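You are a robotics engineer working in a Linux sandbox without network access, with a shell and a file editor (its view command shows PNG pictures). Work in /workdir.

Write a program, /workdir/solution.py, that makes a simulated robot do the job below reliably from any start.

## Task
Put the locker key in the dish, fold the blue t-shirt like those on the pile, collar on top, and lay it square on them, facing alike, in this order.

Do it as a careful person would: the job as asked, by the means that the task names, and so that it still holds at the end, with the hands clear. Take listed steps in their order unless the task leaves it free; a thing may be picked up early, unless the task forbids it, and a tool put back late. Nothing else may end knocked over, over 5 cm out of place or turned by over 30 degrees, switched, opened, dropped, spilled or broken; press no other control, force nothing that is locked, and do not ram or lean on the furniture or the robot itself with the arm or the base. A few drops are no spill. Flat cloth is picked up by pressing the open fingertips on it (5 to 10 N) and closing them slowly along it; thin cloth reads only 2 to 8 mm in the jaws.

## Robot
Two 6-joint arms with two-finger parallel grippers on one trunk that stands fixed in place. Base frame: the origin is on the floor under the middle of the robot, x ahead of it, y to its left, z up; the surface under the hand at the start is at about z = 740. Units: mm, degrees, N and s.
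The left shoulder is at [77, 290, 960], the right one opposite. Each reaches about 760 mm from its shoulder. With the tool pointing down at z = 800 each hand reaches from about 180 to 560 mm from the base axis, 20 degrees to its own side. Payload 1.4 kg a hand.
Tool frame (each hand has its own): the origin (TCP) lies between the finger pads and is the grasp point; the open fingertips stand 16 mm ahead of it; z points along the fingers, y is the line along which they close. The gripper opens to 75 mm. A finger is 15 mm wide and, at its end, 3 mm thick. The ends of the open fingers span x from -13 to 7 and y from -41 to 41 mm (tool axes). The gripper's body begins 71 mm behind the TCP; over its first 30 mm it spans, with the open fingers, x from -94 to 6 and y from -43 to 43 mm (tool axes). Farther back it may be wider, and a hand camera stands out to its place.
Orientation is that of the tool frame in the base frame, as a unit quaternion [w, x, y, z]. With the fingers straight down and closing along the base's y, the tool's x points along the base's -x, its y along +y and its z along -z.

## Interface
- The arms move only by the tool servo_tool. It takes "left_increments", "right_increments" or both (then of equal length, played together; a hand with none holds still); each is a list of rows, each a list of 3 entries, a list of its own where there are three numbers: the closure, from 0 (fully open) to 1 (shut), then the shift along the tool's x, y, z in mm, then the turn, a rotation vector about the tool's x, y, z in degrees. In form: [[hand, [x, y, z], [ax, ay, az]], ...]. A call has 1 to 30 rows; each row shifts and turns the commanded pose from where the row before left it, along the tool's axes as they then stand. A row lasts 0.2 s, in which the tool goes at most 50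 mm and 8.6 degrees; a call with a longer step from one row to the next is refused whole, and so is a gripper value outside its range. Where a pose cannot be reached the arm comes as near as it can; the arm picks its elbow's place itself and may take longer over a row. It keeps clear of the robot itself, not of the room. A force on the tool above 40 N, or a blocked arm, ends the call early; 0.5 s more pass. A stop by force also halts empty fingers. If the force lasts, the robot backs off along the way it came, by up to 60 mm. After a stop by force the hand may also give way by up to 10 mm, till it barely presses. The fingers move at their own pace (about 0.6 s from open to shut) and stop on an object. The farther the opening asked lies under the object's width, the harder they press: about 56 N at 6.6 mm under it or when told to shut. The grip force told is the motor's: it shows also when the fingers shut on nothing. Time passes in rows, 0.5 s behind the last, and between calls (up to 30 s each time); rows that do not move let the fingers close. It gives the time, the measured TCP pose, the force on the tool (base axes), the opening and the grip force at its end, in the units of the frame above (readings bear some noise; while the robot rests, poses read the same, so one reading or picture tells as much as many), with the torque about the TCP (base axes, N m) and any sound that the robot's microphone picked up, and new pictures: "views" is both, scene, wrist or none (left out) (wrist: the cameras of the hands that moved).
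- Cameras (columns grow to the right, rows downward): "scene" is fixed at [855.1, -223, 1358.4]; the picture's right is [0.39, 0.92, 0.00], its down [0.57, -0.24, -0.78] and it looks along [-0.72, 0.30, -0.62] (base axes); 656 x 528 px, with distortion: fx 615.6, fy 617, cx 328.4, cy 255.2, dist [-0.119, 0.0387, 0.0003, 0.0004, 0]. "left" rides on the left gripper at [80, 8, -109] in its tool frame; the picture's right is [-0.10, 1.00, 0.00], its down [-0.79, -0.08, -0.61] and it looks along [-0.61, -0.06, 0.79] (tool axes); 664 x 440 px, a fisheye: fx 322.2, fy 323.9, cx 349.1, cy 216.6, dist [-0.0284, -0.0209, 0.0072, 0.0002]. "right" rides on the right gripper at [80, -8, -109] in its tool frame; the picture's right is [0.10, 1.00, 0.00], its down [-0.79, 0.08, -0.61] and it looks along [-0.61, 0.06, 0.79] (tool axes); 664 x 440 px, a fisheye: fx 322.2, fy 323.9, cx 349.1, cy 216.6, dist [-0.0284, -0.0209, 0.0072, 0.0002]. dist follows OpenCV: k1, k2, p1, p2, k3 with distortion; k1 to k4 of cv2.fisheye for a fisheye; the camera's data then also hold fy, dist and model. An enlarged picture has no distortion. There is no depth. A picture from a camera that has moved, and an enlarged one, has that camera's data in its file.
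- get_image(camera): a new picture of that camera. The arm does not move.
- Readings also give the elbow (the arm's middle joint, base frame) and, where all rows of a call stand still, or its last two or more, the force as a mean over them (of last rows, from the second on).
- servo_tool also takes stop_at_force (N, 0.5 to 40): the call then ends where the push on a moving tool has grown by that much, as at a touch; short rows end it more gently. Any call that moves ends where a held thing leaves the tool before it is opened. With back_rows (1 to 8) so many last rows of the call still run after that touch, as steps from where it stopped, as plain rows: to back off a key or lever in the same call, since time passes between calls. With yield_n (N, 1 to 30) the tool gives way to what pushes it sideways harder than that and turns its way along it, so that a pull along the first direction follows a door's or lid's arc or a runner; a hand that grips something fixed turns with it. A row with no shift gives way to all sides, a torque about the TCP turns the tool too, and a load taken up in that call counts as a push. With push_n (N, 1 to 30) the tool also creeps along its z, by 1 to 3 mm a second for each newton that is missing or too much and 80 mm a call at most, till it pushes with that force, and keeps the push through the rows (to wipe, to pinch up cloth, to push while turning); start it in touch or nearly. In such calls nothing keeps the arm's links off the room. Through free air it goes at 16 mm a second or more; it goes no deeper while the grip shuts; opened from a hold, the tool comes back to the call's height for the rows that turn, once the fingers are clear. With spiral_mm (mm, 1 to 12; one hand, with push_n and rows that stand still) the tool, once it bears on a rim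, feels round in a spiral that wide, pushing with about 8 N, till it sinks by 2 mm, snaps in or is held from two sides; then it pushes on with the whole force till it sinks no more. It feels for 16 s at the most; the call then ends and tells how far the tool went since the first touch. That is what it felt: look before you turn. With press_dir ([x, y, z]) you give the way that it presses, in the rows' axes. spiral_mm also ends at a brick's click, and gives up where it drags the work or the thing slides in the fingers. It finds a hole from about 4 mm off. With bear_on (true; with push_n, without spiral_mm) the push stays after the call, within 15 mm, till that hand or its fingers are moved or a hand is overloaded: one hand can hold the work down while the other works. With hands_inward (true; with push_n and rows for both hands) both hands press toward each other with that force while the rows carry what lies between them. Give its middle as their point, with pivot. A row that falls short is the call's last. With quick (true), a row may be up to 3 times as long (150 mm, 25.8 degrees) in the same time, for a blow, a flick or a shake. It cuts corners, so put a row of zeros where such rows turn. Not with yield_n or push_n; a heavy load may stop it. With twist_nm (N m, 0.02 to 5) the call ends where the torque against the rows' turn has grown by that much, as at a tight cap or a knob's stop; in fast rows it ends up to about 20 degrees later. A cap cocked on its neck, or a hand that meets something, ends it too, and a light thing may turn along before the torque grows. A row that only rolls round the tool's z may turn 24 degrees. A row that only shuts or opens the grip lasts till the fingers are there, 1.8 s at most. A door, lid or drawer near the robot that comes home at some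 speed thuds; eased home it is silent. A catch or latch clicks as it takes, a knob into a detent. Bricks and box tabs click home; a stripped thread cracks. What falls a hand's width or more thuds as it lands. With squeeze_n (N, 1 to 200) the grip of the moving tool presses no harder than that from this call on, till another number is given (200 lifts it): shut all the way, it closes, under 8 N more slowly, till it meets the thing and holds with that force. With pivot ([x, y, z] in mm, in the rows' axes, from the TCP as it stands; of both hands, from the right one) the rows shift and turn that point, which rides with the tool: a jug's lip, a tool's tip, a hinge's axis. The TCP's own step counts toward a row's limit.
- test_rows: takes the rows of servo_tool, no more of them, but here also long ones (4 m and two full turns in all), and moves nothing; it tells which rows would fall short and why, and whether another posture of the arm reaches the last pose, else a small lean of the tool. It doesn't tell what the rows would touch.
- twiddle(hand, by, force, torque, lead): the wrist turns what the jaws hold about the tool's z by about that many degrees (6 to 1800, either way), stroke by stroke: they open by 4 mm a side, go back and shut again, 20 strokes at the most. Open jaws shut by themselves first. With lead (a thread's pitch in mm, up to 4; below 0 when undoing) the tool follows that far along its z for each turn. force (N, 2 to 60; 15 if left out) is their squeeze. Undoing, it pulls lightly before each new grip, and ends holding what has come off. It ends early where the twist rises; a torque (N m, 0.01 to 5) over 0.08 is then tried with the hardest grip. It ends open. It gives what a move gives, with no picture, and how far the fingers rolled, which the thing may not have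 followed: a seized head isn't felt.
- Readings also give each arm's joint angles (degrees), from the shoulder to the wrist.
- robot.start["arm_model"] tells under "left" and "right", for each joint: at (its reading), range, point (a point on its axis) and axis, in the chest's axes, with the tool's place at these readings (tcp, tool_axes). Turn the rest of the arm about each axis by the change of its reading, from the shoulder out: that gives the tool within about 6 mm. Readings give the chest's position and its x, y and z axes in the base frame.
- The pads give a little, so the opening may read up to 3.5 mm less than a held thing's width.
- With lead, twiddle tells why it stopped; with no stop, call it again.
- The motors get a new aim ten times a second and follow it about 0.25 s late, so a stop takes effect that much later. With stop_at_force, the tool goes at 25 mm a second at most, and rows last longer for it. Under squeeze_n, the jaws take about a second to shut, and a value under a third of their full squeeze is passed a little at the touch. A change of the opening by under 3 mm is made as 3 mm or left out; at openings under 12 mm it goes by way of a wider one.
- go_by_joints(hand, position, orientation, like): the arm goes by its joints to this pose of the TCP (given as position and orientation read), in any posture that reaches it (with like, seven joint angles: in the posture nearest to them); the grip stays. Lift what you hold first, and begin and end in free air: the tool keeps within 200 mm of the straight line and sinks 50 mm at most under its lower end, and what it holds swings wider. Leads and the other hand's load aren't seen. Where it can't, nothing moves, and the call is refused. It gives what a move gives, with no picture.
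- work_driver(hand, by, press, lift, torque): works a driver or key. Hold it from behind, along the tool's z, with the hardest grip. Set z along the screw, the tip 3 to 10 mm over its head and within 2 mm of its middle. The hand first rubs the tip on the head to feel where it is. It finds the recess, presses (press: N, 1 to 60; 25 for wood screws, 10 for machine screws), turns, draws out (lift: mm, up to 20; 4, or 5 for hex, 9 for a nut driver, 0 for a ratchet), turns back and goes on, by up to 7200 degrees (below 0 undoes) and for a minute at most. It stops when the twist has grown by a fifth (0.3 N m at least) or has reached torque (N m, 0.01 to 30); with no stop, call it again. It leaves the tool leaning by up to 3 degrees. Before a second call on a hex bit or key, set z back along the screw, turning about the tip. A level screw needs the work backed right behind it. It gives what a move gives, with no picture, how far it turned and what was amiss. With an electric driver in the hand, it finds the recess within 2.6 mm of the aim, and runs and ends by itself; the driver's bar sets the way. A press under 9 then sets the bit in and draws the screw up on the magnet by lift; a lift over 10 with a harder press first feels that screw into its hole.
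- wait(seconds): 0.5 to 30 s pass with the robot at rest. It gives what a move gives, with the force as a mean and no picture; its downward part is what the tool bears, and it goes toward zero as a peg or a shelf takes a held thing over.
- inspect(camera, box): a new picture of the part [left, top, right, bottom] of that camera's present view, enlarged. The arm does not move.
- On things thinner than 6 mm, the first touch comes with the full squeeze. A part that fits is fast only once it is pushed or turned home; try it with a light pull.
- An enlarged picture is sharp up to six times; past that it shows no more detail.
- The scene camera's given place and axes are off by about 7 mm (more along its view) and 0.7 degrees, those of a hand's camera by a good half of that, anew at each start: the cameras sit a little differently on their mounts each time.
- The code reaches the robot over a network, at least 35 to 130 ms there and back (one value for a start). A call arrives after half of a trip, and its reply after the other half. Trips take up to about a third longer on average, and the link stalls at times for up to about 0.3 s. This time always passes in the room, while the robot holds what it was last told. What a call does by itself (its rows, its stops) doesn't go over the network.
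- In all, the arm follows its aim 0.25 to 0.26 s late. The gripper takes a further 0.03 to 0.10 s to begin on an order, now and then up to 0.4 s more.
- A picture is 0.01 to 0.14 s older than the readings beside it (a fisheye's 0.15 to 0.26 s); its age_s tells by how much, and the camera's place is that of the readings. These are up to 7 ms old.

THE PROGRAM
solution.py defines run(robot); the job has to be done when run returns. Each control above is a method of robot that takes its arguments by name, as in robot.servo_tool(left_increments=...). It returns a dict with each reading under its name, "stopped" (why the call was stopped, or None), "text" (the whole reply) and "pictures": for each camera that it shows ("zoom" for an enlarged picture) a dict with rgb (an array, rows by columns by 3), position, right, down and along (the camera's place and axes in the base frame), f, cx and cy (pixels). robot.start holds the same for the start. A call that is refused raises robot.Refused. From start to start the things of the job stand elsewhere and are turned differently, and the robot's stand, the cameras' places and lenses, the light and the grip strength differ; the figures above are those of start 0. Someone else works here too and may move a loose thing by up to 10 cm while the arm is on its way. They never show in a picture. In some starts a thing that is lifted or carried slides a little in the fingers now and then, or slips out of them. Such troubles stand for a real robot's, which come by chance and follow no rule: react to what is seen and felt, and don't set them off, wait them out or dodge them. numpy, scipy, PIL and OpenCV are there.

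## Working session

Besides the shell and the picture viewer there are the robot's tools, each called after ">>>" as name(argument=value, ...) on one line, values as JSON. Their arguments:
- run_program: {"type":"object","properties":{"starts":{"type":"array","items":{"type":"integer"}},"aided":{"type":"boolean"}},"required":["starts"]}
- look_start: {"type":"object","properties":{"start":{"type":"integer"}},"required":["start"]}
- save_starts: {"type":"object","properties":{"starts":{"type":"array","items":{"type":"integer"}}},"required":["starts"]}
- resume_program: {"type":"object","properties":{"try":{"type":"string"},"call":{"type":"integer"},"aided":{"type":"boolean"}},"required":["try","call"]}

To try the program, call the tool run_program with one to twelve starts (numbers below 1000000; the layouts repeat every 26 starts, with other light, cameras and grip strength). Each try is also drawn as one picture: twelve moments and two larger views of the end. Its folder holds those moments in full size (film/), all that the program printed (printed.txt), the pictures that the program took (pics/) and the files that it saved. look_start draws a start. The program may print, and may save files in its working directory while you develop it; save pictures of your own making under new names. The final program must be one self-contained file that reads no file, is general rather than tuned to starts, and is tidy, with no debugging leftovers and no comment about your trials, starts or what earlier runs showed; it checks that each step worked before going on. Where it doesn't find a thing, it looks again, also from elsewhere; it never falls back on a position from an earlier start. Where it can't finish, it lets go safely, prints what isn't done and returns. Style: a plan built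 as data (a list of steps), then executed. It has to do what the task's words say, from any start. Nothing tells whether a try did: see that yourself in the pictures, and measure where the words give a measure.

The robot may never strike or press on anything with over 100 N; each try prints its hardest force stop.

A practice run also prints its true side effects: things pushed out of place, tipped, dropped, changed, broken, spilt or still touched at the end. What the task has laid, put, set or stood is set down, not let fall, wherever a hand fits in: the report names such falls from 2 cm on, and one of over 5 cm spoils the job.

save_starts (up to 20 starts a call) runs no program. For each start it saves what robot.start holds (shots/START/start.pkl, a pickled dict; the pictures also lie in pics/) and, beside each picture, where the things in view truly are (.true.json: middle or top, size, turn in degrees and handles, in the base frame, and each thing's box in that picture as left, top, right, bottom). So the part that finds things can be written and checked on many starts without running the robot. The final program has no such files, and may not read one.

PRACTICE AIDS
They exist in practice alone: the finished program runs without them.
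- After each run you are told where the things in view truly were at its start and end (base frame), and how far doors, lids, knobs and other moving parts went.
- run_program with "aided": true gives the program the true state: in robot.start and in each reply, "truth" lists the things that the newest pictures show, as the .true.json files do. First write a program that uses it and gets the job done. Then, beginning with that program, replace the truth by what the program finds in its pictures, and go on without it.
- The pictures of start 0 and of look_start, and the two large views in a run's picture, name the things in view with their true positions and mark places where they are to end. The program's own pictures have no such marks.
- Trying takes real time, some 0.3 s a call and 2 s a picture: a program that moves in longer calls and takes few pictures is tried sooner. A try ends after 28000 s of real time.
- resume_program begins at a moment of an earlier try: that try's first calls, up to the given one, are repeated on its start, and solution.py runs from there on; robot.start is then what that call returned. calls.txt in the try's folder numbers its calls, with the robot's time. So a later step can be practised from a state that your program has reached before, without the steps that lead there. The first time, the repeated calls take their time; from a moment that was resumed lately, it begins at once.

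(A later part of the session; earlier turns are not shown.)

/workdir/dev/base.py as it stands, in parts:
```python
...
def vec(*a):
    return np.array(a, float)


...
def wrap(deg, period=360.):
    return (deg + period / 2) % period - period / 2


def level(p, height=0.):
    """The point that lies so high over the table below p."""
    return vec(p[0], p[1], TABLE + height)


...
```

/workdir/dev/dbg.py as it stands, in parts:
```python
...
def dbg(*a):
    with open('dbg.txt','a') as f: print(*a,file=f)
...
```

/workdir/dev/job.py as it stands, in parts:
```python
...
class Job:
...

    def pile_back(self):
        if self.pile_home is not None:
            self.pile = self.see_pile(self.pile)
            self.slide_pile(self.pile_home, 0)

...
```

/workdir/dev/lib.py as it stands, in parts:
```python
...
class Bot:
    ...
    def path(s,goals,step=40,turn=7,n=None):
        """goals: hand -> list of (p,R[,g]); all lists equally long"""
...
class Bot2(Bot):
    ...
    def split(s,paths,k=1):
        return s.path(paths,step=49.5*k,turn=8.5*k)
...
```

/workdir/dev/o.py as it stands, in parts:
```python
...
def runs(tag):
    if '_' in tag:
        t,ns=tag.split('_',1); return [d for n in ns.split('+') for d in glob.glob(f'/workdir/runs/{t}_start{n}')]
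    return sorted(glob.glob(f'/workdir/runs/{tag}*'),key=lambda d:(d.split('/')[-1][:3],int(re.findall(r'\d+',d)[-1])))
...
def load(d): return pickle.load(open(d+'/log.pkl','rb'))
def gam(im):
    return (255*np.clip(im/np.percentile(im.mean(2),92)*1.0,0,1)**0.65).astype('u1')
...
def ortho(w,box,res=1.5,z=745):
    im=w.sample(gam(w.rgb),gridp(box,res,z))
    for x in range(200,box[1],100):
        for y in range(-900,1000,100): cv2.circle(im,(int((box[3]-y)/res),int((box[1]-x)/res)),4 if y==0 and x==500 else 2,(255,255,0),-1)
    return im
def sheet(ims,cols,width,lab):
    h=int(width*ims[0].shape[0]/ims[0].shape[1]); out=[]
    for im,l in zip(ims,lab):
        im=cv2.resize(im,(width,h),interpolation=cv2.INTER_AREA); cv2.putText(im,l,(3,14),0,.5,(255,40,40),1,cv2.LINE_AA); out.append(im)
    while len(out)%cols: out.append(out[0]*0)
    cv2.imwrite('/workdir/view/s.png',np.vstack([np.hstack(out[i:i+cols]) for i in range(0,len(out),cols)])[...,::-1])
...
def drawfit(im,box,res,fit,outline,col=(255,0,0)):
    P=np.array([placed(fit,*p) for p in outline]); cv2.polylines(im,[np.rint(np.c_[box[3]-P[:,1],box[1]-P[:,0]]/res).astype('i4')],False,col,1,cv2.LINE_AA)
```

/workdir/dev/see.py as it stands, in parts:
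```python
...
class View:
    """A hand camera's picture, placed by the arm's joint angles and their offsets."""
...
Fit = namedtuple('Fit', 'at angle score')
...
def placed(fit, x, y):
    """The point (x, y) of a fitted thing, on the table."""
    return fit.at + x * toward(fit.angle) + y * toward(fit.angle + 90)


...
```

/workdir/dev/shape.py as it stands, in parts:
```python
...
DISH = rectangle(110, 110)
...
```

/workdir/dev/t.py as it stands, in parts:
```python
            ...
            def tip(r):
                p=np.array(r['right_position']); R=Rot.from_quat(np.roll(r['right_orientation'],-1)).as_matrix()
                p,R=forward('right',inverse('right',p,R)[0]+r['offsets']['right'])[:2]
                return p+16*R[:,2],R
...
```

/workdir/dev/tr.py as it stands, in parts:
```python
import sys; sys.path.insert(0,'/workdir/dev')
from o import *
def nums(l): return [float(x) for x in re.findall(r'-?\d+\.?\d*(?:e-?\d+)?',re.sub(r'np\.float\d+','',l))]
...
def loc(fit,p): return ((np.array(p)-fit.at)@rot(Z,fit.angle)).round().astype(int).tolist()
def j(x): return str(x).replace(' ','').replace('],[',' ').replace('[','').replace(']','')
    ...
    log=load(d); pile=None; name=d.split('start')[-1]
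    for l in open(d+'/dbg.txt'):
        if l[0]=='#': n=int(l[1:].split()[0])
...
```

View /workdir/view/s.png

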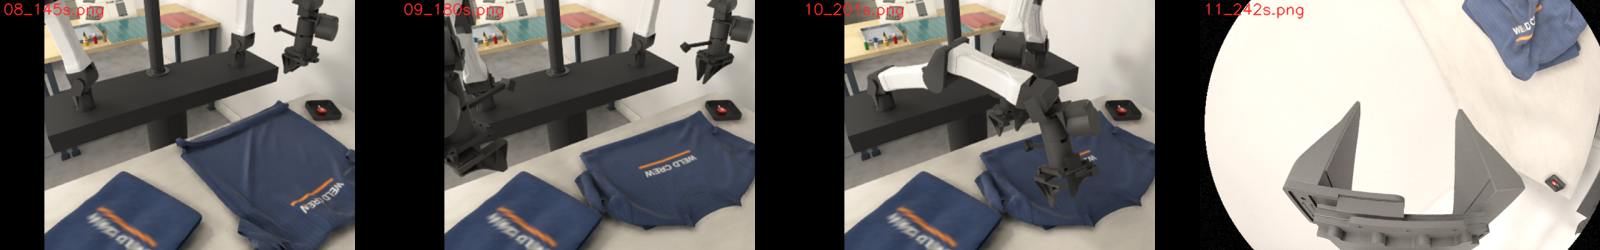

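```bash
cd /workdir; cat > dev/p2.py <<'E'
import sys; sys.path.insert(0,'/workdir/dev')
from tr import *
def shirts(r):
    out={}
    for t in r.get('truth',[]):
        if t['name'].startswith('folded'):
            out['U' if t['centre'][2]>760 else 'L']=Fit(level(t['centre']),wrap(t['yaw']+90+30,180)-30,1)
    return out
def S(log,n):
    for m in range(n,0,-1):
        s=shirts(log[m])
        if len(s)==2: return s,m
    return None,0
def fmt(f): return '(%.0f,%.0f,%.0f)'%(f.at[0],f.at[1],f.angle)
for d in runs(sys.argv[1]):
    log=load(d); on=False; n=0; name=d.split('start')[-1]; zs=[]; home=None
    for l in open(d+'/dbg.txt'):
        if l.startswith('=='): on='pile_back' in l
        if l[0]=='#': n=int(l[1:].split()[0]); continue
        if l.startswith('pile') and home is None: home=nums(l)[4:8]; print(name,'home stripe',np.round(home)[[0,1,3]])
        if not on: continue
        if l.startswith('push '): p=l.split(']')[0][5:]; zs=[]; stop=''; fl=''; n0=n; lean=np.hypot(*nums(l)[6:8])
        if l.startswith('floor'): fl='%.0f'%nums(l)[0]
        if l.startswith('creep'): zs.append(round(nums(l)[2]))
        if l.startswith('STOP'): stop='STOP'
        if l.startswith('pushed'): e=n; tip=np.array(log[n]['right_position'])
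        if l.startswith('pile') and zs:
            v=nums(l); s,m=S(log,n)
            print('  ',re.sub(r'[ .]+',' ',p),'] lean %.0f fl'%lean,fl,'dz',j(zs),stop,'pred(%.0f,%.0f,%.0f)'%(v[0],v[1],v[3]),'seen',fmt(Fit(placed(Fit(vec(*v[4:7]),v[7],1),47,0),v[7],1)) if len(v)>7 else None,*([fmt(s['U']),j(loc(s['U'],s['L'].at)[:2]),round(s['L'].angle-s['U'].angle)] if m>e else []))
E
python3 dev/p2.py 023_341+541+312+568; awk '/== dish_back/,0' runs/023_start623/dbg.txt | cut -c1-110 | head -14
```

```text
341 home stripe [ 488. -454.   13.]
   [ 132 -137 70 59  ] lean 14 fl 5 dz 9,-2,1,0,0,0,0,0,1,0,-8,12  pred(543,-372,-26) seen (490,-396,-66) (497,-367,-64) 11,-14 1
   [ 132 -137 70 59  ] lean 20 fl 5 dz 8,-2,0,0,0,0,-1,1,1,0,0,0  pred(542,-373,-26) seen (491,-395,-66) (497,-367,-64) 11,-14 1
   [ 132 -137 70 59  ] lean 14 fl 4 dz 9,-2,0,0,-1,1,0,1,-1,0,-6,2  pred(543,-372,-26) seen (491,-395,-66) (497,-367,-64) 11,-14 1
   [ 132 -137 70 59  ] lean 20 fl 5 dz 6,-3,1,0,0,1,0,-1,0,-5,11,-4  pred(543,-372,-26) seen (490,-395,-66) (497,-367,-64) 11,-14 1
   [ 132 -137 70 59  ] lean 14 fl 4 dz 6,-1,0,0,0,0,1,1,-1,1,-6,1  pred(542,-371,-26) seen (491,-395,-66) (497,-367,-63) 11,-14 0
   [ 132 -137 70 59  ] lean 14 fl 5 dz 8,-1,-1,1,0,0,0,1,-1,1,-7,3  pred(543,-371,-26) seen (490,-395,-66) (497,-367,-63) 11,-14 0
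   [ 132 -137 70 59  ] lean 14 fl 4 dz 8,0,-1,1,0,1,-1,1,-1,2,-6,2  pred(543,-372,-26) seen (491,-395,-66) (497,-367,-63) 11,-14 0
   [ 132 -137 70 59  ] lean 20 fl 5 dz 7,-3,0,1,-1,1,0,0,0,-3,3,-4  pred(543,-371,-25) seen (490,-395,-66) (497,-367,-63) 11,-14 0
   [ 132 -137 70 59  ] lean 14 fl 5 dz 7,-1,0,-1,-1,1,0,-1,0,1 STOP pred(543,-371,-26) seen (491,-395,-66) (497,-367,-63) 11,-14 0
   [ 132 -137 70 59  ] lean 20 fl 5 dz 9,-2,0,1,-1,0,0,0,1,2,-4,-7  pred(544,-371,-25) seen (490,-395,-66) (497,-367,-63) 11,-14 0
541 home stripe [ 343. -432.    2.]
   [-178 -102 -20 20  ] lean 20 fl 10 dz 1,-4,0,0,1,2  pred(507,-390,-50) seen (508,-386,-55) (531,-387,-49) 0,-11 -2
   [-66 137 -90 130  ] lean 10 fl 8 dz 4,13,8,-9,0,4,3,5,4,4,4,3  pred(428,-492,-20) seen (440,-505,-17) (463,-491,-14) 5,2 -4
   [ 0 -137 110 100  ] lean 7 fl 6 dz -8,-3,3,-2,-2,-1,0,0,0  pred(450,-406,-35) seen (458,-420,-37) (486,-412,-32) -1,1 -3
   [ -66 137 -110 77  ] lean 14 fl 8 dz 11 STOP pred(409,-478,-3) seen (458,-421,-36) (486,-412,-32) -1,1 -3
   [ -66 137 -110 77  ] lean 14 fl 8 dz 1,-1,-2,0,-1,0,1,-1,0,0  pred(410,-480,-3) seen (425,-499,-5) (447,-485,-2) 8,-8 -3
   [ 0 -137 110 100  ] lean 4 fl 6 dz 0,15,-1,-7,-3,1,0,0,-1  pred(414,-401,-23) seen (426,-412,-24) (453,-402,-20) 3,3 -3
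   [ 0 137 -110 59  ] lean 14 fl 9 dz 8,-6,-2,1,1,0,1  pred(389,-458,-13) seen (398,-482,-18) (425,-468,-15) 6,2 -2
   [ 132 -137 70 27  ] lean 19 fl 6 dz 1,14,-7,6,4,5,5  pred(411,-458,-0) seen (412,-466,-6) (434,-451,-4) 9,-13 -4
   [ 66 -137 110 59  ] lean 6 fl 6 dz 12,-3,2,-7,10,10  pred(396,-409,-3) seen (409,-436,-2) (429,-424,1) 9,-10 -5
312 home stripe [ 433. -545.    6.]
   [-178 0 -20 130  ] lean 20 fl 9 dz 3,-2,0,1,0,0,1,2,3,3,4,3  pred(504,-478,-37) seen (519,-467,-40) (539,-459,-38) -9,-8 -2
   [-132 137 -110 59  ] lean 8 fl 6 dz 4,2,3,-3,0,0,0,1,0,0,0,0  pred(482,-512,0) seen (502,-530,-3) (509,-518,-1) 1,-11 -3
   [-132 -137 110 20  ] lean 5 fl 9 dz 0,0,12,5,4,4  pred(498,-510,-17) seen (498,-510,-15) (511,-499,-11) -2,-7 -3
   [-132 137 -110 35  ] lean 20 fl 8 dz 3,-4,1,4,5,5,4,4  pred(485,-541,9) seen (497,-556,8) (499,-542,11) 2,3 -4
568 home stripe [ 398. -399.   -4.]
   [ 132 -137 70 35  ] lean 20 fl 8 dz 5,-1,1,0,-1,-2,4,4  pred(512,-381,-48) seen None (526,-363,-55) 11,-16 4
   [ 132 -137 70 35  ] lean 20 fl 8 dz 5,-1,1,0,-1,-2,4,4  pred(512,-381,-48) seen (499,-376,-59) (526,-363,-55) 11,-16 4
   [-132 137 -90 35  ] lean 7 fl 7 dz -6,-2,13,-1,2,-7,0  pred(473,-398,-41) seen None (499,-392,-37) 10,-3 -1
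   [-132 137 -90 35  ] lean 7 fl 7 dz -6,-2,13,-1,2,-7,0  pred(473,-398,-41) seen (476,-410,-43) (499,-392,-37) 10,-3 -1
   [-132 137 -110 45  ] lean 8 fl 5 dz -6,-1,3,0,-2,0,1,0,0,0  pred(443,-440,-12) seen (459,-459,-16) (473,-441,-10) 18,-7 -1
   [ 66 -137 110 77  ] lean 9 fl 7 dz 9,-7,7,-5,10,9,8  pred(451,-383,-12) seen (455,-402,-9) (468,-393,-4) 23,-21 -3
== dish_back
#139 t=374.8 (3s) l | l [471 472 894] e[2 2 2] F[5 2 1] g75.0 | r [ 332 -223 1317] e[ 1  0 -1] F[ 0 -2 -3] g75
dish [480. 474. 740.] Fit(at=array([480., 472., 740.]), angle=30.0, score=0.7676577568054199)
#140 t=377.1 (2s)  | l [447 509 781] e[ 4 -2 19] F[ 3 -1  7] g30.1 | r [ 332 -222 1318] e[ 1  0 -1] F[ 1 -1 -3
#141 t=378.2 (1s)  | l [443 518 781] e[ 0  7 20] F[-1  1  5] g0.0 | r [ 332 -222 1318] e[ 0  0 -1] F[ 1 -1 -4]
#142 t=379.4 (1s)  | l [446 512 781] e[ 3  1 19] F[-1  0  6] g25.9 | r [ 332 -222 1318] e[ 0  0 -1] F[-1 -2 -3
#143 t=380.4 (1s)  | l [437 506 800] e[ -6  -5 -12] F[ 0  0 -2] g25.9 | r [ 332 -222 1318] e[ 0  0 -1] F[ 0 -3
#144 t=382.7 (2s) l | l [466 469 883] e[-2  1 -9] F[ 2  1 -1] g74.5 | r [ 332 -222 1318] e[0 0 0] F[ 1 -2 -2] 
dish [480. 472. 799.] Fit(at=array([482., 472., 740.]), angle=30.0, score=0.7746579647064209)
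#145 t=385.0 (1s)  | l [450 510 781] e[ 5 -1 20] F[1 0 6] g29.5 | r [ 332 -222 1318] e[ 0  1 -1] F[ 0 -1 -3] g
#146 t=386.1 (1s)  | l [445 518 781] e[ 0  7 20] F[2 3 7] g0.0 | r [ 332 -222 1318] e[ 0  1 -1] F[ 0 -2 -3] g7
#147 t=387.3 (1s)  | l [449 511 781] e[ 4  0 20] F[3 2 6] g25.9 | r [ 332 -222 1318] e[0 1 0] F[ 0 -2 -3] g75.
#148 t=388.3 (1s)  | l [440 506 801] e[ -5  -5 -10] F[ 5  2 -2] g25.9 | r [ 332 -222 1318] e[0 1 0] F[ 0 -2 -2
#149 t=390.6 (2s) l | l [468 469 885] e[-2  0 -7] F[-1  1 -1] g75.0 | r [ 332 -222 1318] e[0 1 0] F[ 0 -1 -2] 
```

```bash
cd /workdir; python3 - <<'E'
import sys; sys.path.insert(0,'/workdir/dev')
from tr import *
ims=[];lab=[]
for d in runs('023'):
    log=load(d); out=''
    for l in open(d+'/dbg.txt'):
        if l[0]=='#': n=int(l[1:].split()[0]); continue
        if l.startswith('dish '):
            v=nums(l); t=[t for t in log[n]['truth'] if t['name']=='dish']
            if t: c=t[0].get('centre') or t[0]['top']; out+=' (%d,%d)'%(v[3]-c[0],v[4]-c[1])
            if d.endswith('623') and n in (139,) or d.endswith('623') and len(ims)==0:
                w=View(log[n],'left',log[-1]['offsets']['left']); box=(int(v[3])-110,int(v[3])+110,int(v[4])-110,int(v[4])+110)
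                im=ortho(w,box,.5,763); drawfit(im,box,.5,Fit(vec(v[3],v[4],740),v[6],1),DISH); ims+=[im]; lab+=[str(n)]
                if n==139: ims+=[gam(w.rgb)]; lab+=['']
    print(d.split('start')[-1],out,log[-1]['offsets']['left'])
sheet(ims,3,400,lab)
E
awk '/== dish_aside/,/== spread/' runs/023_start623/dbg.txt | cut -c1-80; grep -n "218.6 s\|217.7 s" runs/023_start484/calls.txt
```

```text
312  (-2,1) (-2,1) (-2,1) (-2,1) (-2,1) [-0.   0.  -0.  -0.3 -0.4  1.2]
341  (-5,-2) (-7,-2) (-6,-2) [-0.   0.1  0.1  0.7 -0.1  2.4]
371  (-9,-4) (-9,-4) (-8,-5) (-8,-3) (-9,-3) [ 0.1  0.1 -0.   1.3 -1.4 -0.6]
399  (10,6) (8,8) (9,5) (9,5) (5,5) [ 0.1 -0.3 -0.3 -1.9  1.3 -0.7]
427  (-1,-8) (-1,-8) (1,-10) [ 0.1 -0.2 -0.1  1.2 -1.5  1.8]
455  (-8,-7) (-8,-7) (-10,-7) (-10,-7) (-8,-7) [-0.2  0.2  0.1  1.6 -0.4  5.3]
484  (-6,-8) (-4,-8) (0,-9) [ 0.1 -0.1 -0.  -0.1 -2.4 -2.6]
511  (-15,13) (-15,13) (-16,11) (-14,13) (-14,13) [-0.1  0.1  0.1  2.8  3.8  2.2]
541  (-8,-7) (-8,-7) (-6,-7) [-0.   0.   0.1  1.9 -1.5 -0.7]
568  (-22,-5) (-20,-5) (-22,-4) (-22,-6) (-22,-4) [-0.3 -0.2 -0.2  2.8 -1.3 -0.1]
596  (-13,-6) (-13,-6) (-11,-5) (-13,-5) (-13,-6) [-0.1  0.   0.1  3.5 -0.3  4.3]
623  (10,-8) (10,-8) (11,-11) (11,-13) (13,-13) (13,-11) (11,-13) (13,-13) [-0.1 -0.3 -0.1 -2.7 -0.3  1.2]
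== dish_aside
#26 t=58.8 (2s)  | l [437 343 768] e[ 3 -2  6] F[ 0 -1  0] g30.3 | r [ 297 -430 
#27 t=60.0 (1s)  | l [435 344 766] e[ 1 -1  4] F[0 0 1] g3.4 | r [ 297 -430 1249
#28 t=62.2 (2s)  | l [440 522 766] e[ 4 -7  4] F[-5 -5  1] g3.4 | r [ 297 -430 1
#29 t=63.3 (1s)  | l [439 526 765] e[ 4 -4  3] F[2 1 1] g26.6 | r [ 297 -430 124
#30 t=64.3 (1s)  | l [434 523 800] e[ -2  -6 -11] F[-1  0 -3] g26.6 | r [ 297 -4
#31 t=66.7 (2s) l | l [459 490 885] e[-2  3 -6] F[1 1 0] g75.0 | r [ 297 -430 12
dish [472. 491. 799.] Fit(at=array([480., 474., 740.]), angle=30.0, score=0.7201
#32 t=69.3 (2s)  | l [ 297  428 1233] e[ 4  3 -8] F[ 1 -2 -3] g75.0 | r [ 297 -4
== spread
72:72 217.7 s servo_tool
73:73 218.6 s servo_tool
```

View /workdir/view/s.png

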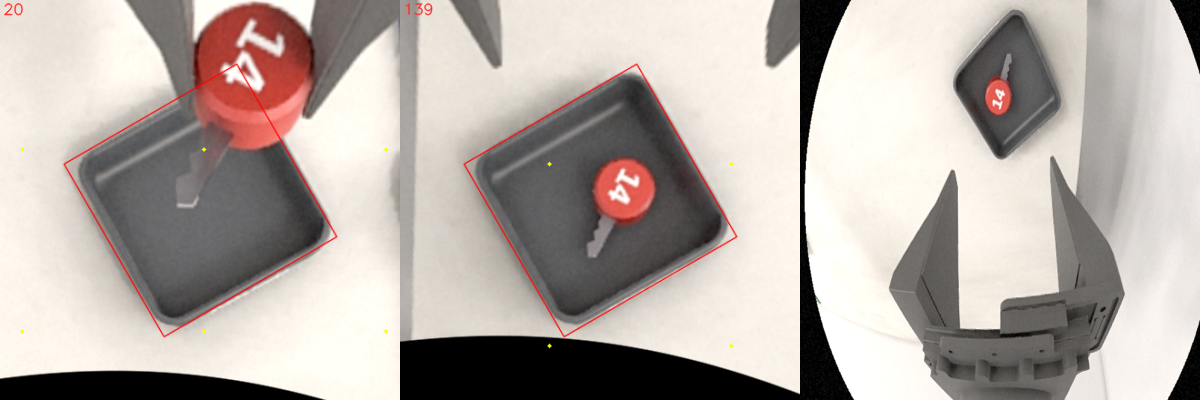

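```bash
cd /workdir; cat dev/mk.sh; wc -l dev/*.py; cat dev/base.py
```

```text
#!/bin/bash
cd /workdir; cat dev/base.py dev/see.py dev/cal.py dev/shape.py dev/push.py dev/dbg.py "$@" > solution.py; python3 -m py_compile solution.py; date
    39 dev/ba.py
    41 dev/ba2.py
   341 dev/base.py
    27 dev/c.py
    32 dev/c2.py
    61 dev/c3.py
     8 dev/c4.py
    63 dev/cal.py
    43 dev/chain.py
    21 dev/dbg.py
     9 dev/e1.py
    24 dev/e10.py
    26 dev/e11.py
    24 dev/e2.py
    15 dev/e3.py
    21 dev/e4.py
    24 dev/e5.py
    30 dev/e6.py
    28 dev/e7.py
    26 dev/e8.py
    11 dev/e9.py
    49 dev/fake.py
   422 dev/job.py
   291 dev/job_019.py
   323 dev/job_021.py
   264 dev/job_strip.py
    29 dev/kin.py
    11 dev/lag.py
   186 dev/lib.py
    17 dev/mont.py
    25 dev/mos.py
    44 dev/o.py
    28 dev/ortho0.py
    18 dev/p.py
    29 dev/p2.py
    94 dev/push.py
    55 dev/push_019.py
    92 dev/push_021.py
     8 dev/s.py
    29 dev/search.py
   163 dev/see.py
   108 dev/shape.py
    18 dev/show.py
    17 dev/t.py
    17 dev/t2.py
     8 dev/t3.py
    10 dev/t4.py
    12 dev/t5.py
    15 dev/t6.py
    31 dev/tr.py
    14 dev/u.py
    30 dev/v.py
    38 dev/x.py
  3409 total
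import functools
import itertools
import re
from collections import namedtuple

import cv2
import numpy as np
from scipy.spatial.transform import Rotation as Rot

HANDS = ('left', 'right')
SIDE = {'left': 1, 'right': -1}
TABLE = 740.
X, Y, Z = np.eye(3)
DOWN = np.diag([-1., 1, -1])


# ---------------------------------------------------------------- geometry
def vec(*a):
    return np.array(a, float)


def norm(v):
    return np.linalg.norm(v)


def unit(v):
    return np.asarray(v, float) / (norm(v) + 1e-12)


def toward(deg):
    return vec(np.cos(np.radians(deg)), np.sin(np.radians(deg)), 0)


def heading(v):
    return np.degrees(np.arctan2(v[1], v[0]))


def wrap(deg, period=360.):
    return (deg + period / 2) % period - period / 2


def level(p, height=0.):
    """The point that lies so high over the table below p."""
    return vec(p[0], p[1], TABLE + height)


def rot(axis, deg):
    return Rot.from_rotvec(unit(axis) * np.radians(deg)).as_matrix()


def turn_between(R0, R1):
    return np.degrees(Rot.from_matrix(R0.T @ R1).as_rotvec())


def slerp(R0, R1, t):
    return R0 @ Rot.from_rotvec(np.radians(turn_between(R0, R1)) * t).as_matrix()


# ---------------------------------------------------------------- the arms' kinematics
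LOW, HIGH = vec(-148, -88, 2, -85, 5, -116), vec(173, 118, 175, 85, 175, 116)
STIFFNESS = vec(78, 78, 78, 35, 13, 13)      # N m per radian
FRICTION = vec(.3, .45, .45, .8, .35, .3)    # degrees that a joint trails its command, at least
TIP = 12.                                    # cloth is held this far ahead of the TCP


def inverse(hand, p, R):
    """Joint angles for (arrays of) tool poses, and how far they are from the arm's limits."""
    def dot(a, b):
        return (a * b).sum(-1)
    s, x, z = SIDE[hand], R[..., 0], R[..., 2]
    w = p - 166.3 * z - 44 * x - vec(60, 300 * s, 960)
    az = np.arctan2(w[..., 1], w[..., 0])
    e = np.stack([np.cos(az), np.sin(az), 0 * az], -1)
    n = np.cross(Z, e)
    u = z - dot(z, n)[..., None] * n
    u = u / (np.linalg.norm(u, axis=-1, keepdims=True) + 1e-9)
    w = w - 74 * u
    r, up, upper, fore = dot(w, e) - 20, w[..., 2], 264., 252.24
    d = np.clip(np.hypot(r, up), 30, upper + fore - 1e-6)
    a = np.arctan2(up, r) + np.arccos((upper ** 2 + d * d - fore ** 2) / (2 * upper * d))
    b = np.degrees(a - np.arccos(np.clip((d * d - upper ** 2 - fore ** 2) / (2 * upper * fore), -1, 1))) - 13.76
    x0 = np.cross(n, u)
    q = np.stack([-s * np.degrees(az), 90 - np.degrees(a), np.degrees(a) - b,
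                  wrap(b - np.degrees(np.arctan2(u[..., 2], dot(u, e)))),
                  90 + s * np.degrees(np.arcsin(np.clip(dot(z, n), -1, 1))),
                  -s * np.degrees(np.arctan2(dot(x, np.cross(z, x0)), dot(x, x0)))], -1)
    return q, np.minimum(np.minimum(q - LOW, HIGH - q).min(-1), (upper + fore - np.hypot(r, up)) / 2)


def forward(hand, q):
    """The tool's place and axes, and a point and the axis of each joint."""
    s = SIDE[hand]
    points = [(60, 920), (80, 960), (80, 1224), (325, 1284), (325, 1210), (325, 1174)]
    R, t, axes = np.eye(3), np.zeros(3), []
    for (x, z), axis, deg in zip(points, (-s * Z, Y, Y, Y, s * X, s * Z), q - vec(0, 0, 90, 90, 90, 0)):
        p, step = vec(x, 300 * s, z), rot(axis, deg)
        axes.append((R @ p + t, R @ axis))
        R, t = R @ step, t + R @ (p - step @ p)
    return R @ vec(281, 300 * s, 1043.7) + t, R @ DOWN, axes


def jacobian(hand, q, at):
    return np.array([np.r_[np.cross(axis, at - p) / 1000, axis] for p, axis in forward(hand, q)[2]]).T


def bearing(hand, p):
    """The heading of a point as seen from the arm's base."""
    return heading(p - vec(60, 300 * SIDE[hand], 0))


def tool_pose(tip, roll, lean):
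    """The hand is turned by roll about the vertical; then its fingers lean the way of, and by, lean."""
    R = Rot.from_rotvec(np.radians(np.cross(lean, Z))).as_matrix() @ rot(Z, roll) @ DOWN
    return tip - TIP * R[..., 2], R


def reaching(hand, tip, roll, lean, way=None, spare=5.):
    """The lean nearest to the wanted one, along the given heading, at which the arm gets there."""
    more = np.arange(-40, 136, 2.)
    leans = lean + more[:, None] * toward(bearing(hand, tip) if way is None else way)
    room = inverse(hand, *tool_pose(tip, roll, leans))[1]
    good = room >= min(spare, room.max() - .3)
    return leans[good][np.argmin(abs(more[good]))]


def can_reach(hand, tip, roll, lean, spare=1.):
    return inverse(hand, *tool_pose(tip, roll, lean))[1] >= spare


def pressing(hand, p, R, force):
    """The command that makes the soft arm, held at this pose, exert that force with its fingertips."""
    q = inverse(hand, p, R)[0]
    return forward(hand, q + np.degrees(force @ jacobian(hand, q, p + 16 * R[:, 2])[:3] / STIFFNESS))[:2]


# ---------------------------------------------------------------- moving
Way = namedtuple('Way', 'tip roll grip lean step', defaults=(None, None, np.zeros(3), 47.))


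class Trouble(Exception):
    """A step did not come out as it should."""


def joints(reply, hand):
    return np.delete(np.array(reply[hand + '_joint angles'], float), 2)


def increments(start, goals):
    """The rows that lead from a pose through a list of (place, axes, closure)."""
    return [[float(np.clip(grip, 0, 1)), (R0.T @ (p - p0)).tolist(), turn_between(R0, R).tolist()]
            for (p0, R0, *_), (p, R, grip) in zip([start] + goals, goals)]


class Arms:
    """Moves the fingertips through way points; keeps the commanded poses and the last readings."""

    def __init__(self, robot):
        self.robot, self.now = robot, robot.start
        self.offsets = {h: np.zeros(6) for h in HANDS}
        self.command = {h: self.pose(h) for h in HANDS}
        self.way = {h: Way(p + TIP * R[:, 2], 0., 0.) for h, (p, R) in self.command.items()}
        self.trailing = {h: joints(self.now, h) for h in HANDS}     # where friction alone would leave the joints
        self.adrift = set()
        self.log = [robot.start]  # DEV

    def pose(self, hand):
        return np.array(self.now[hand + '_position']), \
            Rot.from_quat(np.roll(self.now[hand + '_orientation'], -1)).as_matrix()

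    def tip(self, hand):
        p, R = forward(hand, joints(self.now, hand) + self.offsets[hand])[:2]
        return p + TIP * R[:, 2]

    def gap(self, hand):
        return self.now[hand + '_finger_gap']

    def aim(self, hand, p, R):
        """The command that brings the hand truly to this pose."""
        return forward(hand, inverse(hand, p, R)[0] - self.offsets[hand])[:2]

    def clear(self, **ways):
        """Whether the arms can go through these way points and press at the last, without meeting the robot."""
        call = {}
        for h, points in ways.items():
            poses = [tool_pose(w.tip, w.roll, reaching(h, w.tip, w.roll, w.lean)) for w in points]
            if min(inverse(h, *pose)[1] for pose in poses) < 1:
                return False
            poses = [self.aim(h, *pose) for pose in poses + [pressing(h, *poses[-1], -7 * Z)]]
            call[h + '_increments'] = increments(self.command[h], [(*pose, 0.) for pose in poses])
        text = self.robot.test_rows(**call)['text']
        if 'fall short' in text: dbg('test', text[:150])  # DEV
        return 'would fall short' not in text

    def cut_up(self, goals):
        """Adds goals wherever the step from one to the next is too long for a row."""
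        rows, last = [], self.command
        for goal in goals:
            n = 1 + int(max(max(norm(p - last[h][0]) / 49.5, norm(turn_between(last[h][1], R)) / 8.5)
                            for h, (p, R, _) in goal.items()))
            rows += [{h: (last[h][0] + (p - last[h][0]) * k / n, slerp(last[h][1], R, k / n), grip)
                      for h, (p, R, grip) in goal.items()} for k in range(1, n + 1)]
            last = goal
        return rows

    def play(self, paths, views='none', jolts=0):
        """Plays lists of (place, axes, closure), one entry a row, and goes on after so many stops by force."""
        goals = [{h: (*self.aim(h, p, R), grip) for h, (p, R, grip) in zip(paths, row)} for row in zip(*paths.values())]
        shortfalls = 0
        while goals:
            goals = self.cut_up(goals)
            call = {h + '_increments': increments(self.command[h], [g[h] for g in goals[:30]]) for h in paths}
            if min(inverse(h, *g[h][:2])[1] for h in paths for g in goals) < 0: dbg('UNREACH', [g[0] for g in goals[-1].values()])  # DEV
            self.now = self.robot.servo_tool(**call, views=views if len(goals) <= 30 else 'none')
            early = re.search(r'(?:out of reach.*?|stopped in )row (\d+)', self.now['text'])
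            count, stopped = int(early[1]) if early else 30, self.now['stopped']
            done, goals = goals[:count], goals[count:]
            for h in paths:
                self.command[h] = done[-1][h][:2]
                for goal in done:
                    q = inverse(h, *goal[h][:2])[0]
                    self.trailing[h] = np.clip(self.trailing[h], q - FRICTION, q + FRICTION)
            note(self)  # DEV
            if early or stopped:
                self.adrift.update(paths)
                shortfalls += 1
            if stopped or shortfalls > 3:
                for h in paths:
                    self.take_up(h)
                if 'force' not in str(stopped) or shortfalls > jolts:
                    raise Trouble('the arm stopped: %s' % (stopped or 'out of reach'))
                goals = done[-1:] + goals

    def take_up(self, hand):
        """Goes on from where the hand is read to be."""
        self.command[hand], self.trailing[hand] = self.pose(hand), joints(self.now, hand)
        p, R = forward(hand, inverse(hand, *self.command[hand])[0] + self.offsets[hand])[:2]
        lean = np.degrees(np.arccos(np.clip(-R[2, 2], -1, 1))) * unit(R[:, 2] * vec(1, 1, 0))
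        ahead = bearing(hand, p)
        roll = ahead + wrap(heading((tool_pose(p, 0, lean)[1].T @ R)[:, 0] * vec(1, -1, 0)) - ahead)
        self.way[hand] = Way(p + TIP * R[:, 2], roll, 1. if self.gap(hand) < 9 else 1 - self.gap(hand) / 75, lean)

    def resync(self):
        """After a stop the commanded pose is known only roughly; a move by the joints makes it exact again."""
        for h in sorted(self.adrift):
            p, R = self.command[h]
            dbg('resync', h, self.pose(h)[0] - p)  # DEV
            try:
                self.now = self.robot.go_by_joints(hand=h, position=p.tolist(), like=self.now[h + '_joint angles'],
                                                   orientation=np.roll(Rot.from_matrix(R).as_quat(), 1).tolist())
            except self.robot.Refused as e:
                dbg('refused', e)  # DEV
                continue
            note(self)  # DEV
            self.adrift.discard(h)

    def move(self, left=None, right=None, rest=0, settle=False, **options):
        """Both hands go through their way points in step; then they stand for some rows."""
        ways = {h: w if isinstance(w, list) else [w] for h, w in (('left', left), ('right', right)) if w}
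        paths, here = {h: [] for h in ways}, {h: self.way[h] for h in ways}
        for i in range(max(map(len, ways.values()))):
            goal, n = {}, 1
            for h in ways:
                w, a = ways[h][min(i, len(ways[h]) - 1)], here[h]
                roll = a.roll if w.roll is None else w.roll
                goal[h] = b = Way(w.tip, roll, a.grip if w.grip is None else w.grip,
                                  reaching(h, w.tip, roll, w.lean))
                swing = norm(turn_between(tool_pose(a.tip, a.roll, a.lean)[1], tool_pose(b.tip, b.roll, b.lean)[1]))
                n = max(n, int(np.ceil(max(norm(b.tip - a.tip) / w.step, swing / 7.8))))
            for h in ways:
                for t in np.arange(1, n + 1) / n:
                    tip, roll, grip, lean = (a + (b - a) * t for a, b in zip(here[h][:4], goal[h][:4]))
                    if not can_reach(h, tip, roll, lean, 3):
                        lean = reaching(h, tip, roll, lean, spare=3.5)
                    paths[h].append((*tool_pose(tip, roll, lean), grip))
            here = goal
        if settle:      # the joints come home from one side, so that their play is always taken up alike
            for h, path in paths.items():
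                before = forward(h, inverse(h, *path[-1][:2])[0] - vec(.6, 0, 0, 3, 3, 5))[:2]
                path += [(*before, path[-1][2])] * 2 + path[-1:]
        self.play({h: p + p[-1:] * rest for h, p in paths.items()}, **options)
        self.way.update(here)

    def squeeze(self, hand, grip):
        """Opens or shuts the fingers where the hand stands."""
        self.now = self.robot.servo_tool(**{hand + '_increments': [[grip, [0, 0, 0], [0, 0, 0]]] * 2})
        self.way[hand] = self.way[hand]._replace(grip=grip)
        note(self)  # DEV
        if self.now['stopped']:
            self.adrift.add(hand)
            self.take_up(hand)

    def creep(self, hand, *ways):
        """Goes to close way points, one a call, and makes up for what the joints are seen to lag."""
        for w in ways:
            w = w._replace(lean=reaching(hand, w.tip, w.roll, w.lean))
            goal, read = inverse(hand, *tool_pose(w.tip, w.roll, w.lean))[0], joints(self.now, hand)
            lead = self.trailing[hand] - read + FRICTION * np.clip((goal - self.offsets[hand] - read) / .2, -1, 1)
            (p0, R0), (p, R) = self.command[hand], forward(hand, goal + np.clip(lead, -3, 3))[:2]
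            p0, R0 = forward(hand, inverse(hand, p0, R0)[0] + self.offsets[hand])[:2]
            self.play({hand: [(p0 + (p - p0) * t, slerp(R0, R, t), w.grip) for t in (.5, 1, 1)]})
            self.way[hand] = w
            dbg('creep', self.tip(hand) - w.tip, lead)  # DEV

    def shove(self, hand, ways, forces):
        """Takes one hand through close way points, exerting the given force at each."""
        poses = [tool_pose(w.tip, w.roll, reaching(hand, w.tip, w.roll, w.lean)) for w in ways]
        self.play({hand: [(*pressing(hand, *pose, f), 1.) for pose, f in zip(poses, forces)]})
        self.way[hand] = ways[-1]._replace(lean=reaching(hand, *ways[-1][:2], ways[-1].lean))

    def pinch(self, left=None, right=None, force=6., **options):
        """Presses the open fingertips on the cloth at these way points and shuts them slowly."""
        ways, paths = {h: w for h, w in (('left', left), ('right', right)) if w}, {}
        for h, w in ways.items():
            a = self.way[h]
            (p0, R0), grip = tool_pose(a.tip, a.roll, a.lean), a.grip
            p, R = tool_pose(w.tip + 4 * Z, w.roll, w.lean)
            q, S = pressing(h, p, R, -force * Z)
            paths[h] = [(p0 + (p + 12 * Z - p0) * t, slerp(R0, R, t), grip) for t in (1 / 3, 2 / 3, 1)] \
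                + [(p + (q - p) * t, slerp(R, S, t), grip) for t in (0, .5, 1)] \
                + [(q + 1.2 * Z * (k % 2 == 0), S, min(1, grip + (1 - grip) * k / 5)) for k in range(7)]
        self.play(paths, **options)
        self.way.update({h: w._replace(grip=1.) for h, w in ways.items()})


def upright(hand, spot, roll, grip=None):
    """A way point at which both fingertips stand level, with as little lean as the reach allows."""
    side = roll if abs(wrap(bearing(hand, spot) - roll)) < 90 else roll + 180
    return Way(spot, roll, grip, reaching(hand, spot, roll, np.zeros(3), side))


def sighting(hand, target, roll, distance=330.):
    """A way point from which the camera sees the target clear of the fingers."""
    lean = np.zeros(3)
    for _ in range(8):
        tip = target - tool_pose(target, roll, lean)[1] @ (vec(80, 0, -109 - TIP) + distance * vec(-.21, 0, .98))
        lean = (lean + reaching(hand, tip, roll, np.zeros(3), spare=7.)) / 2
    return Way(tip, roll, 0., lean)


def raised(way, height, **changes):
    return way._replace(tip=way.tip + height * Z, **changes)
```

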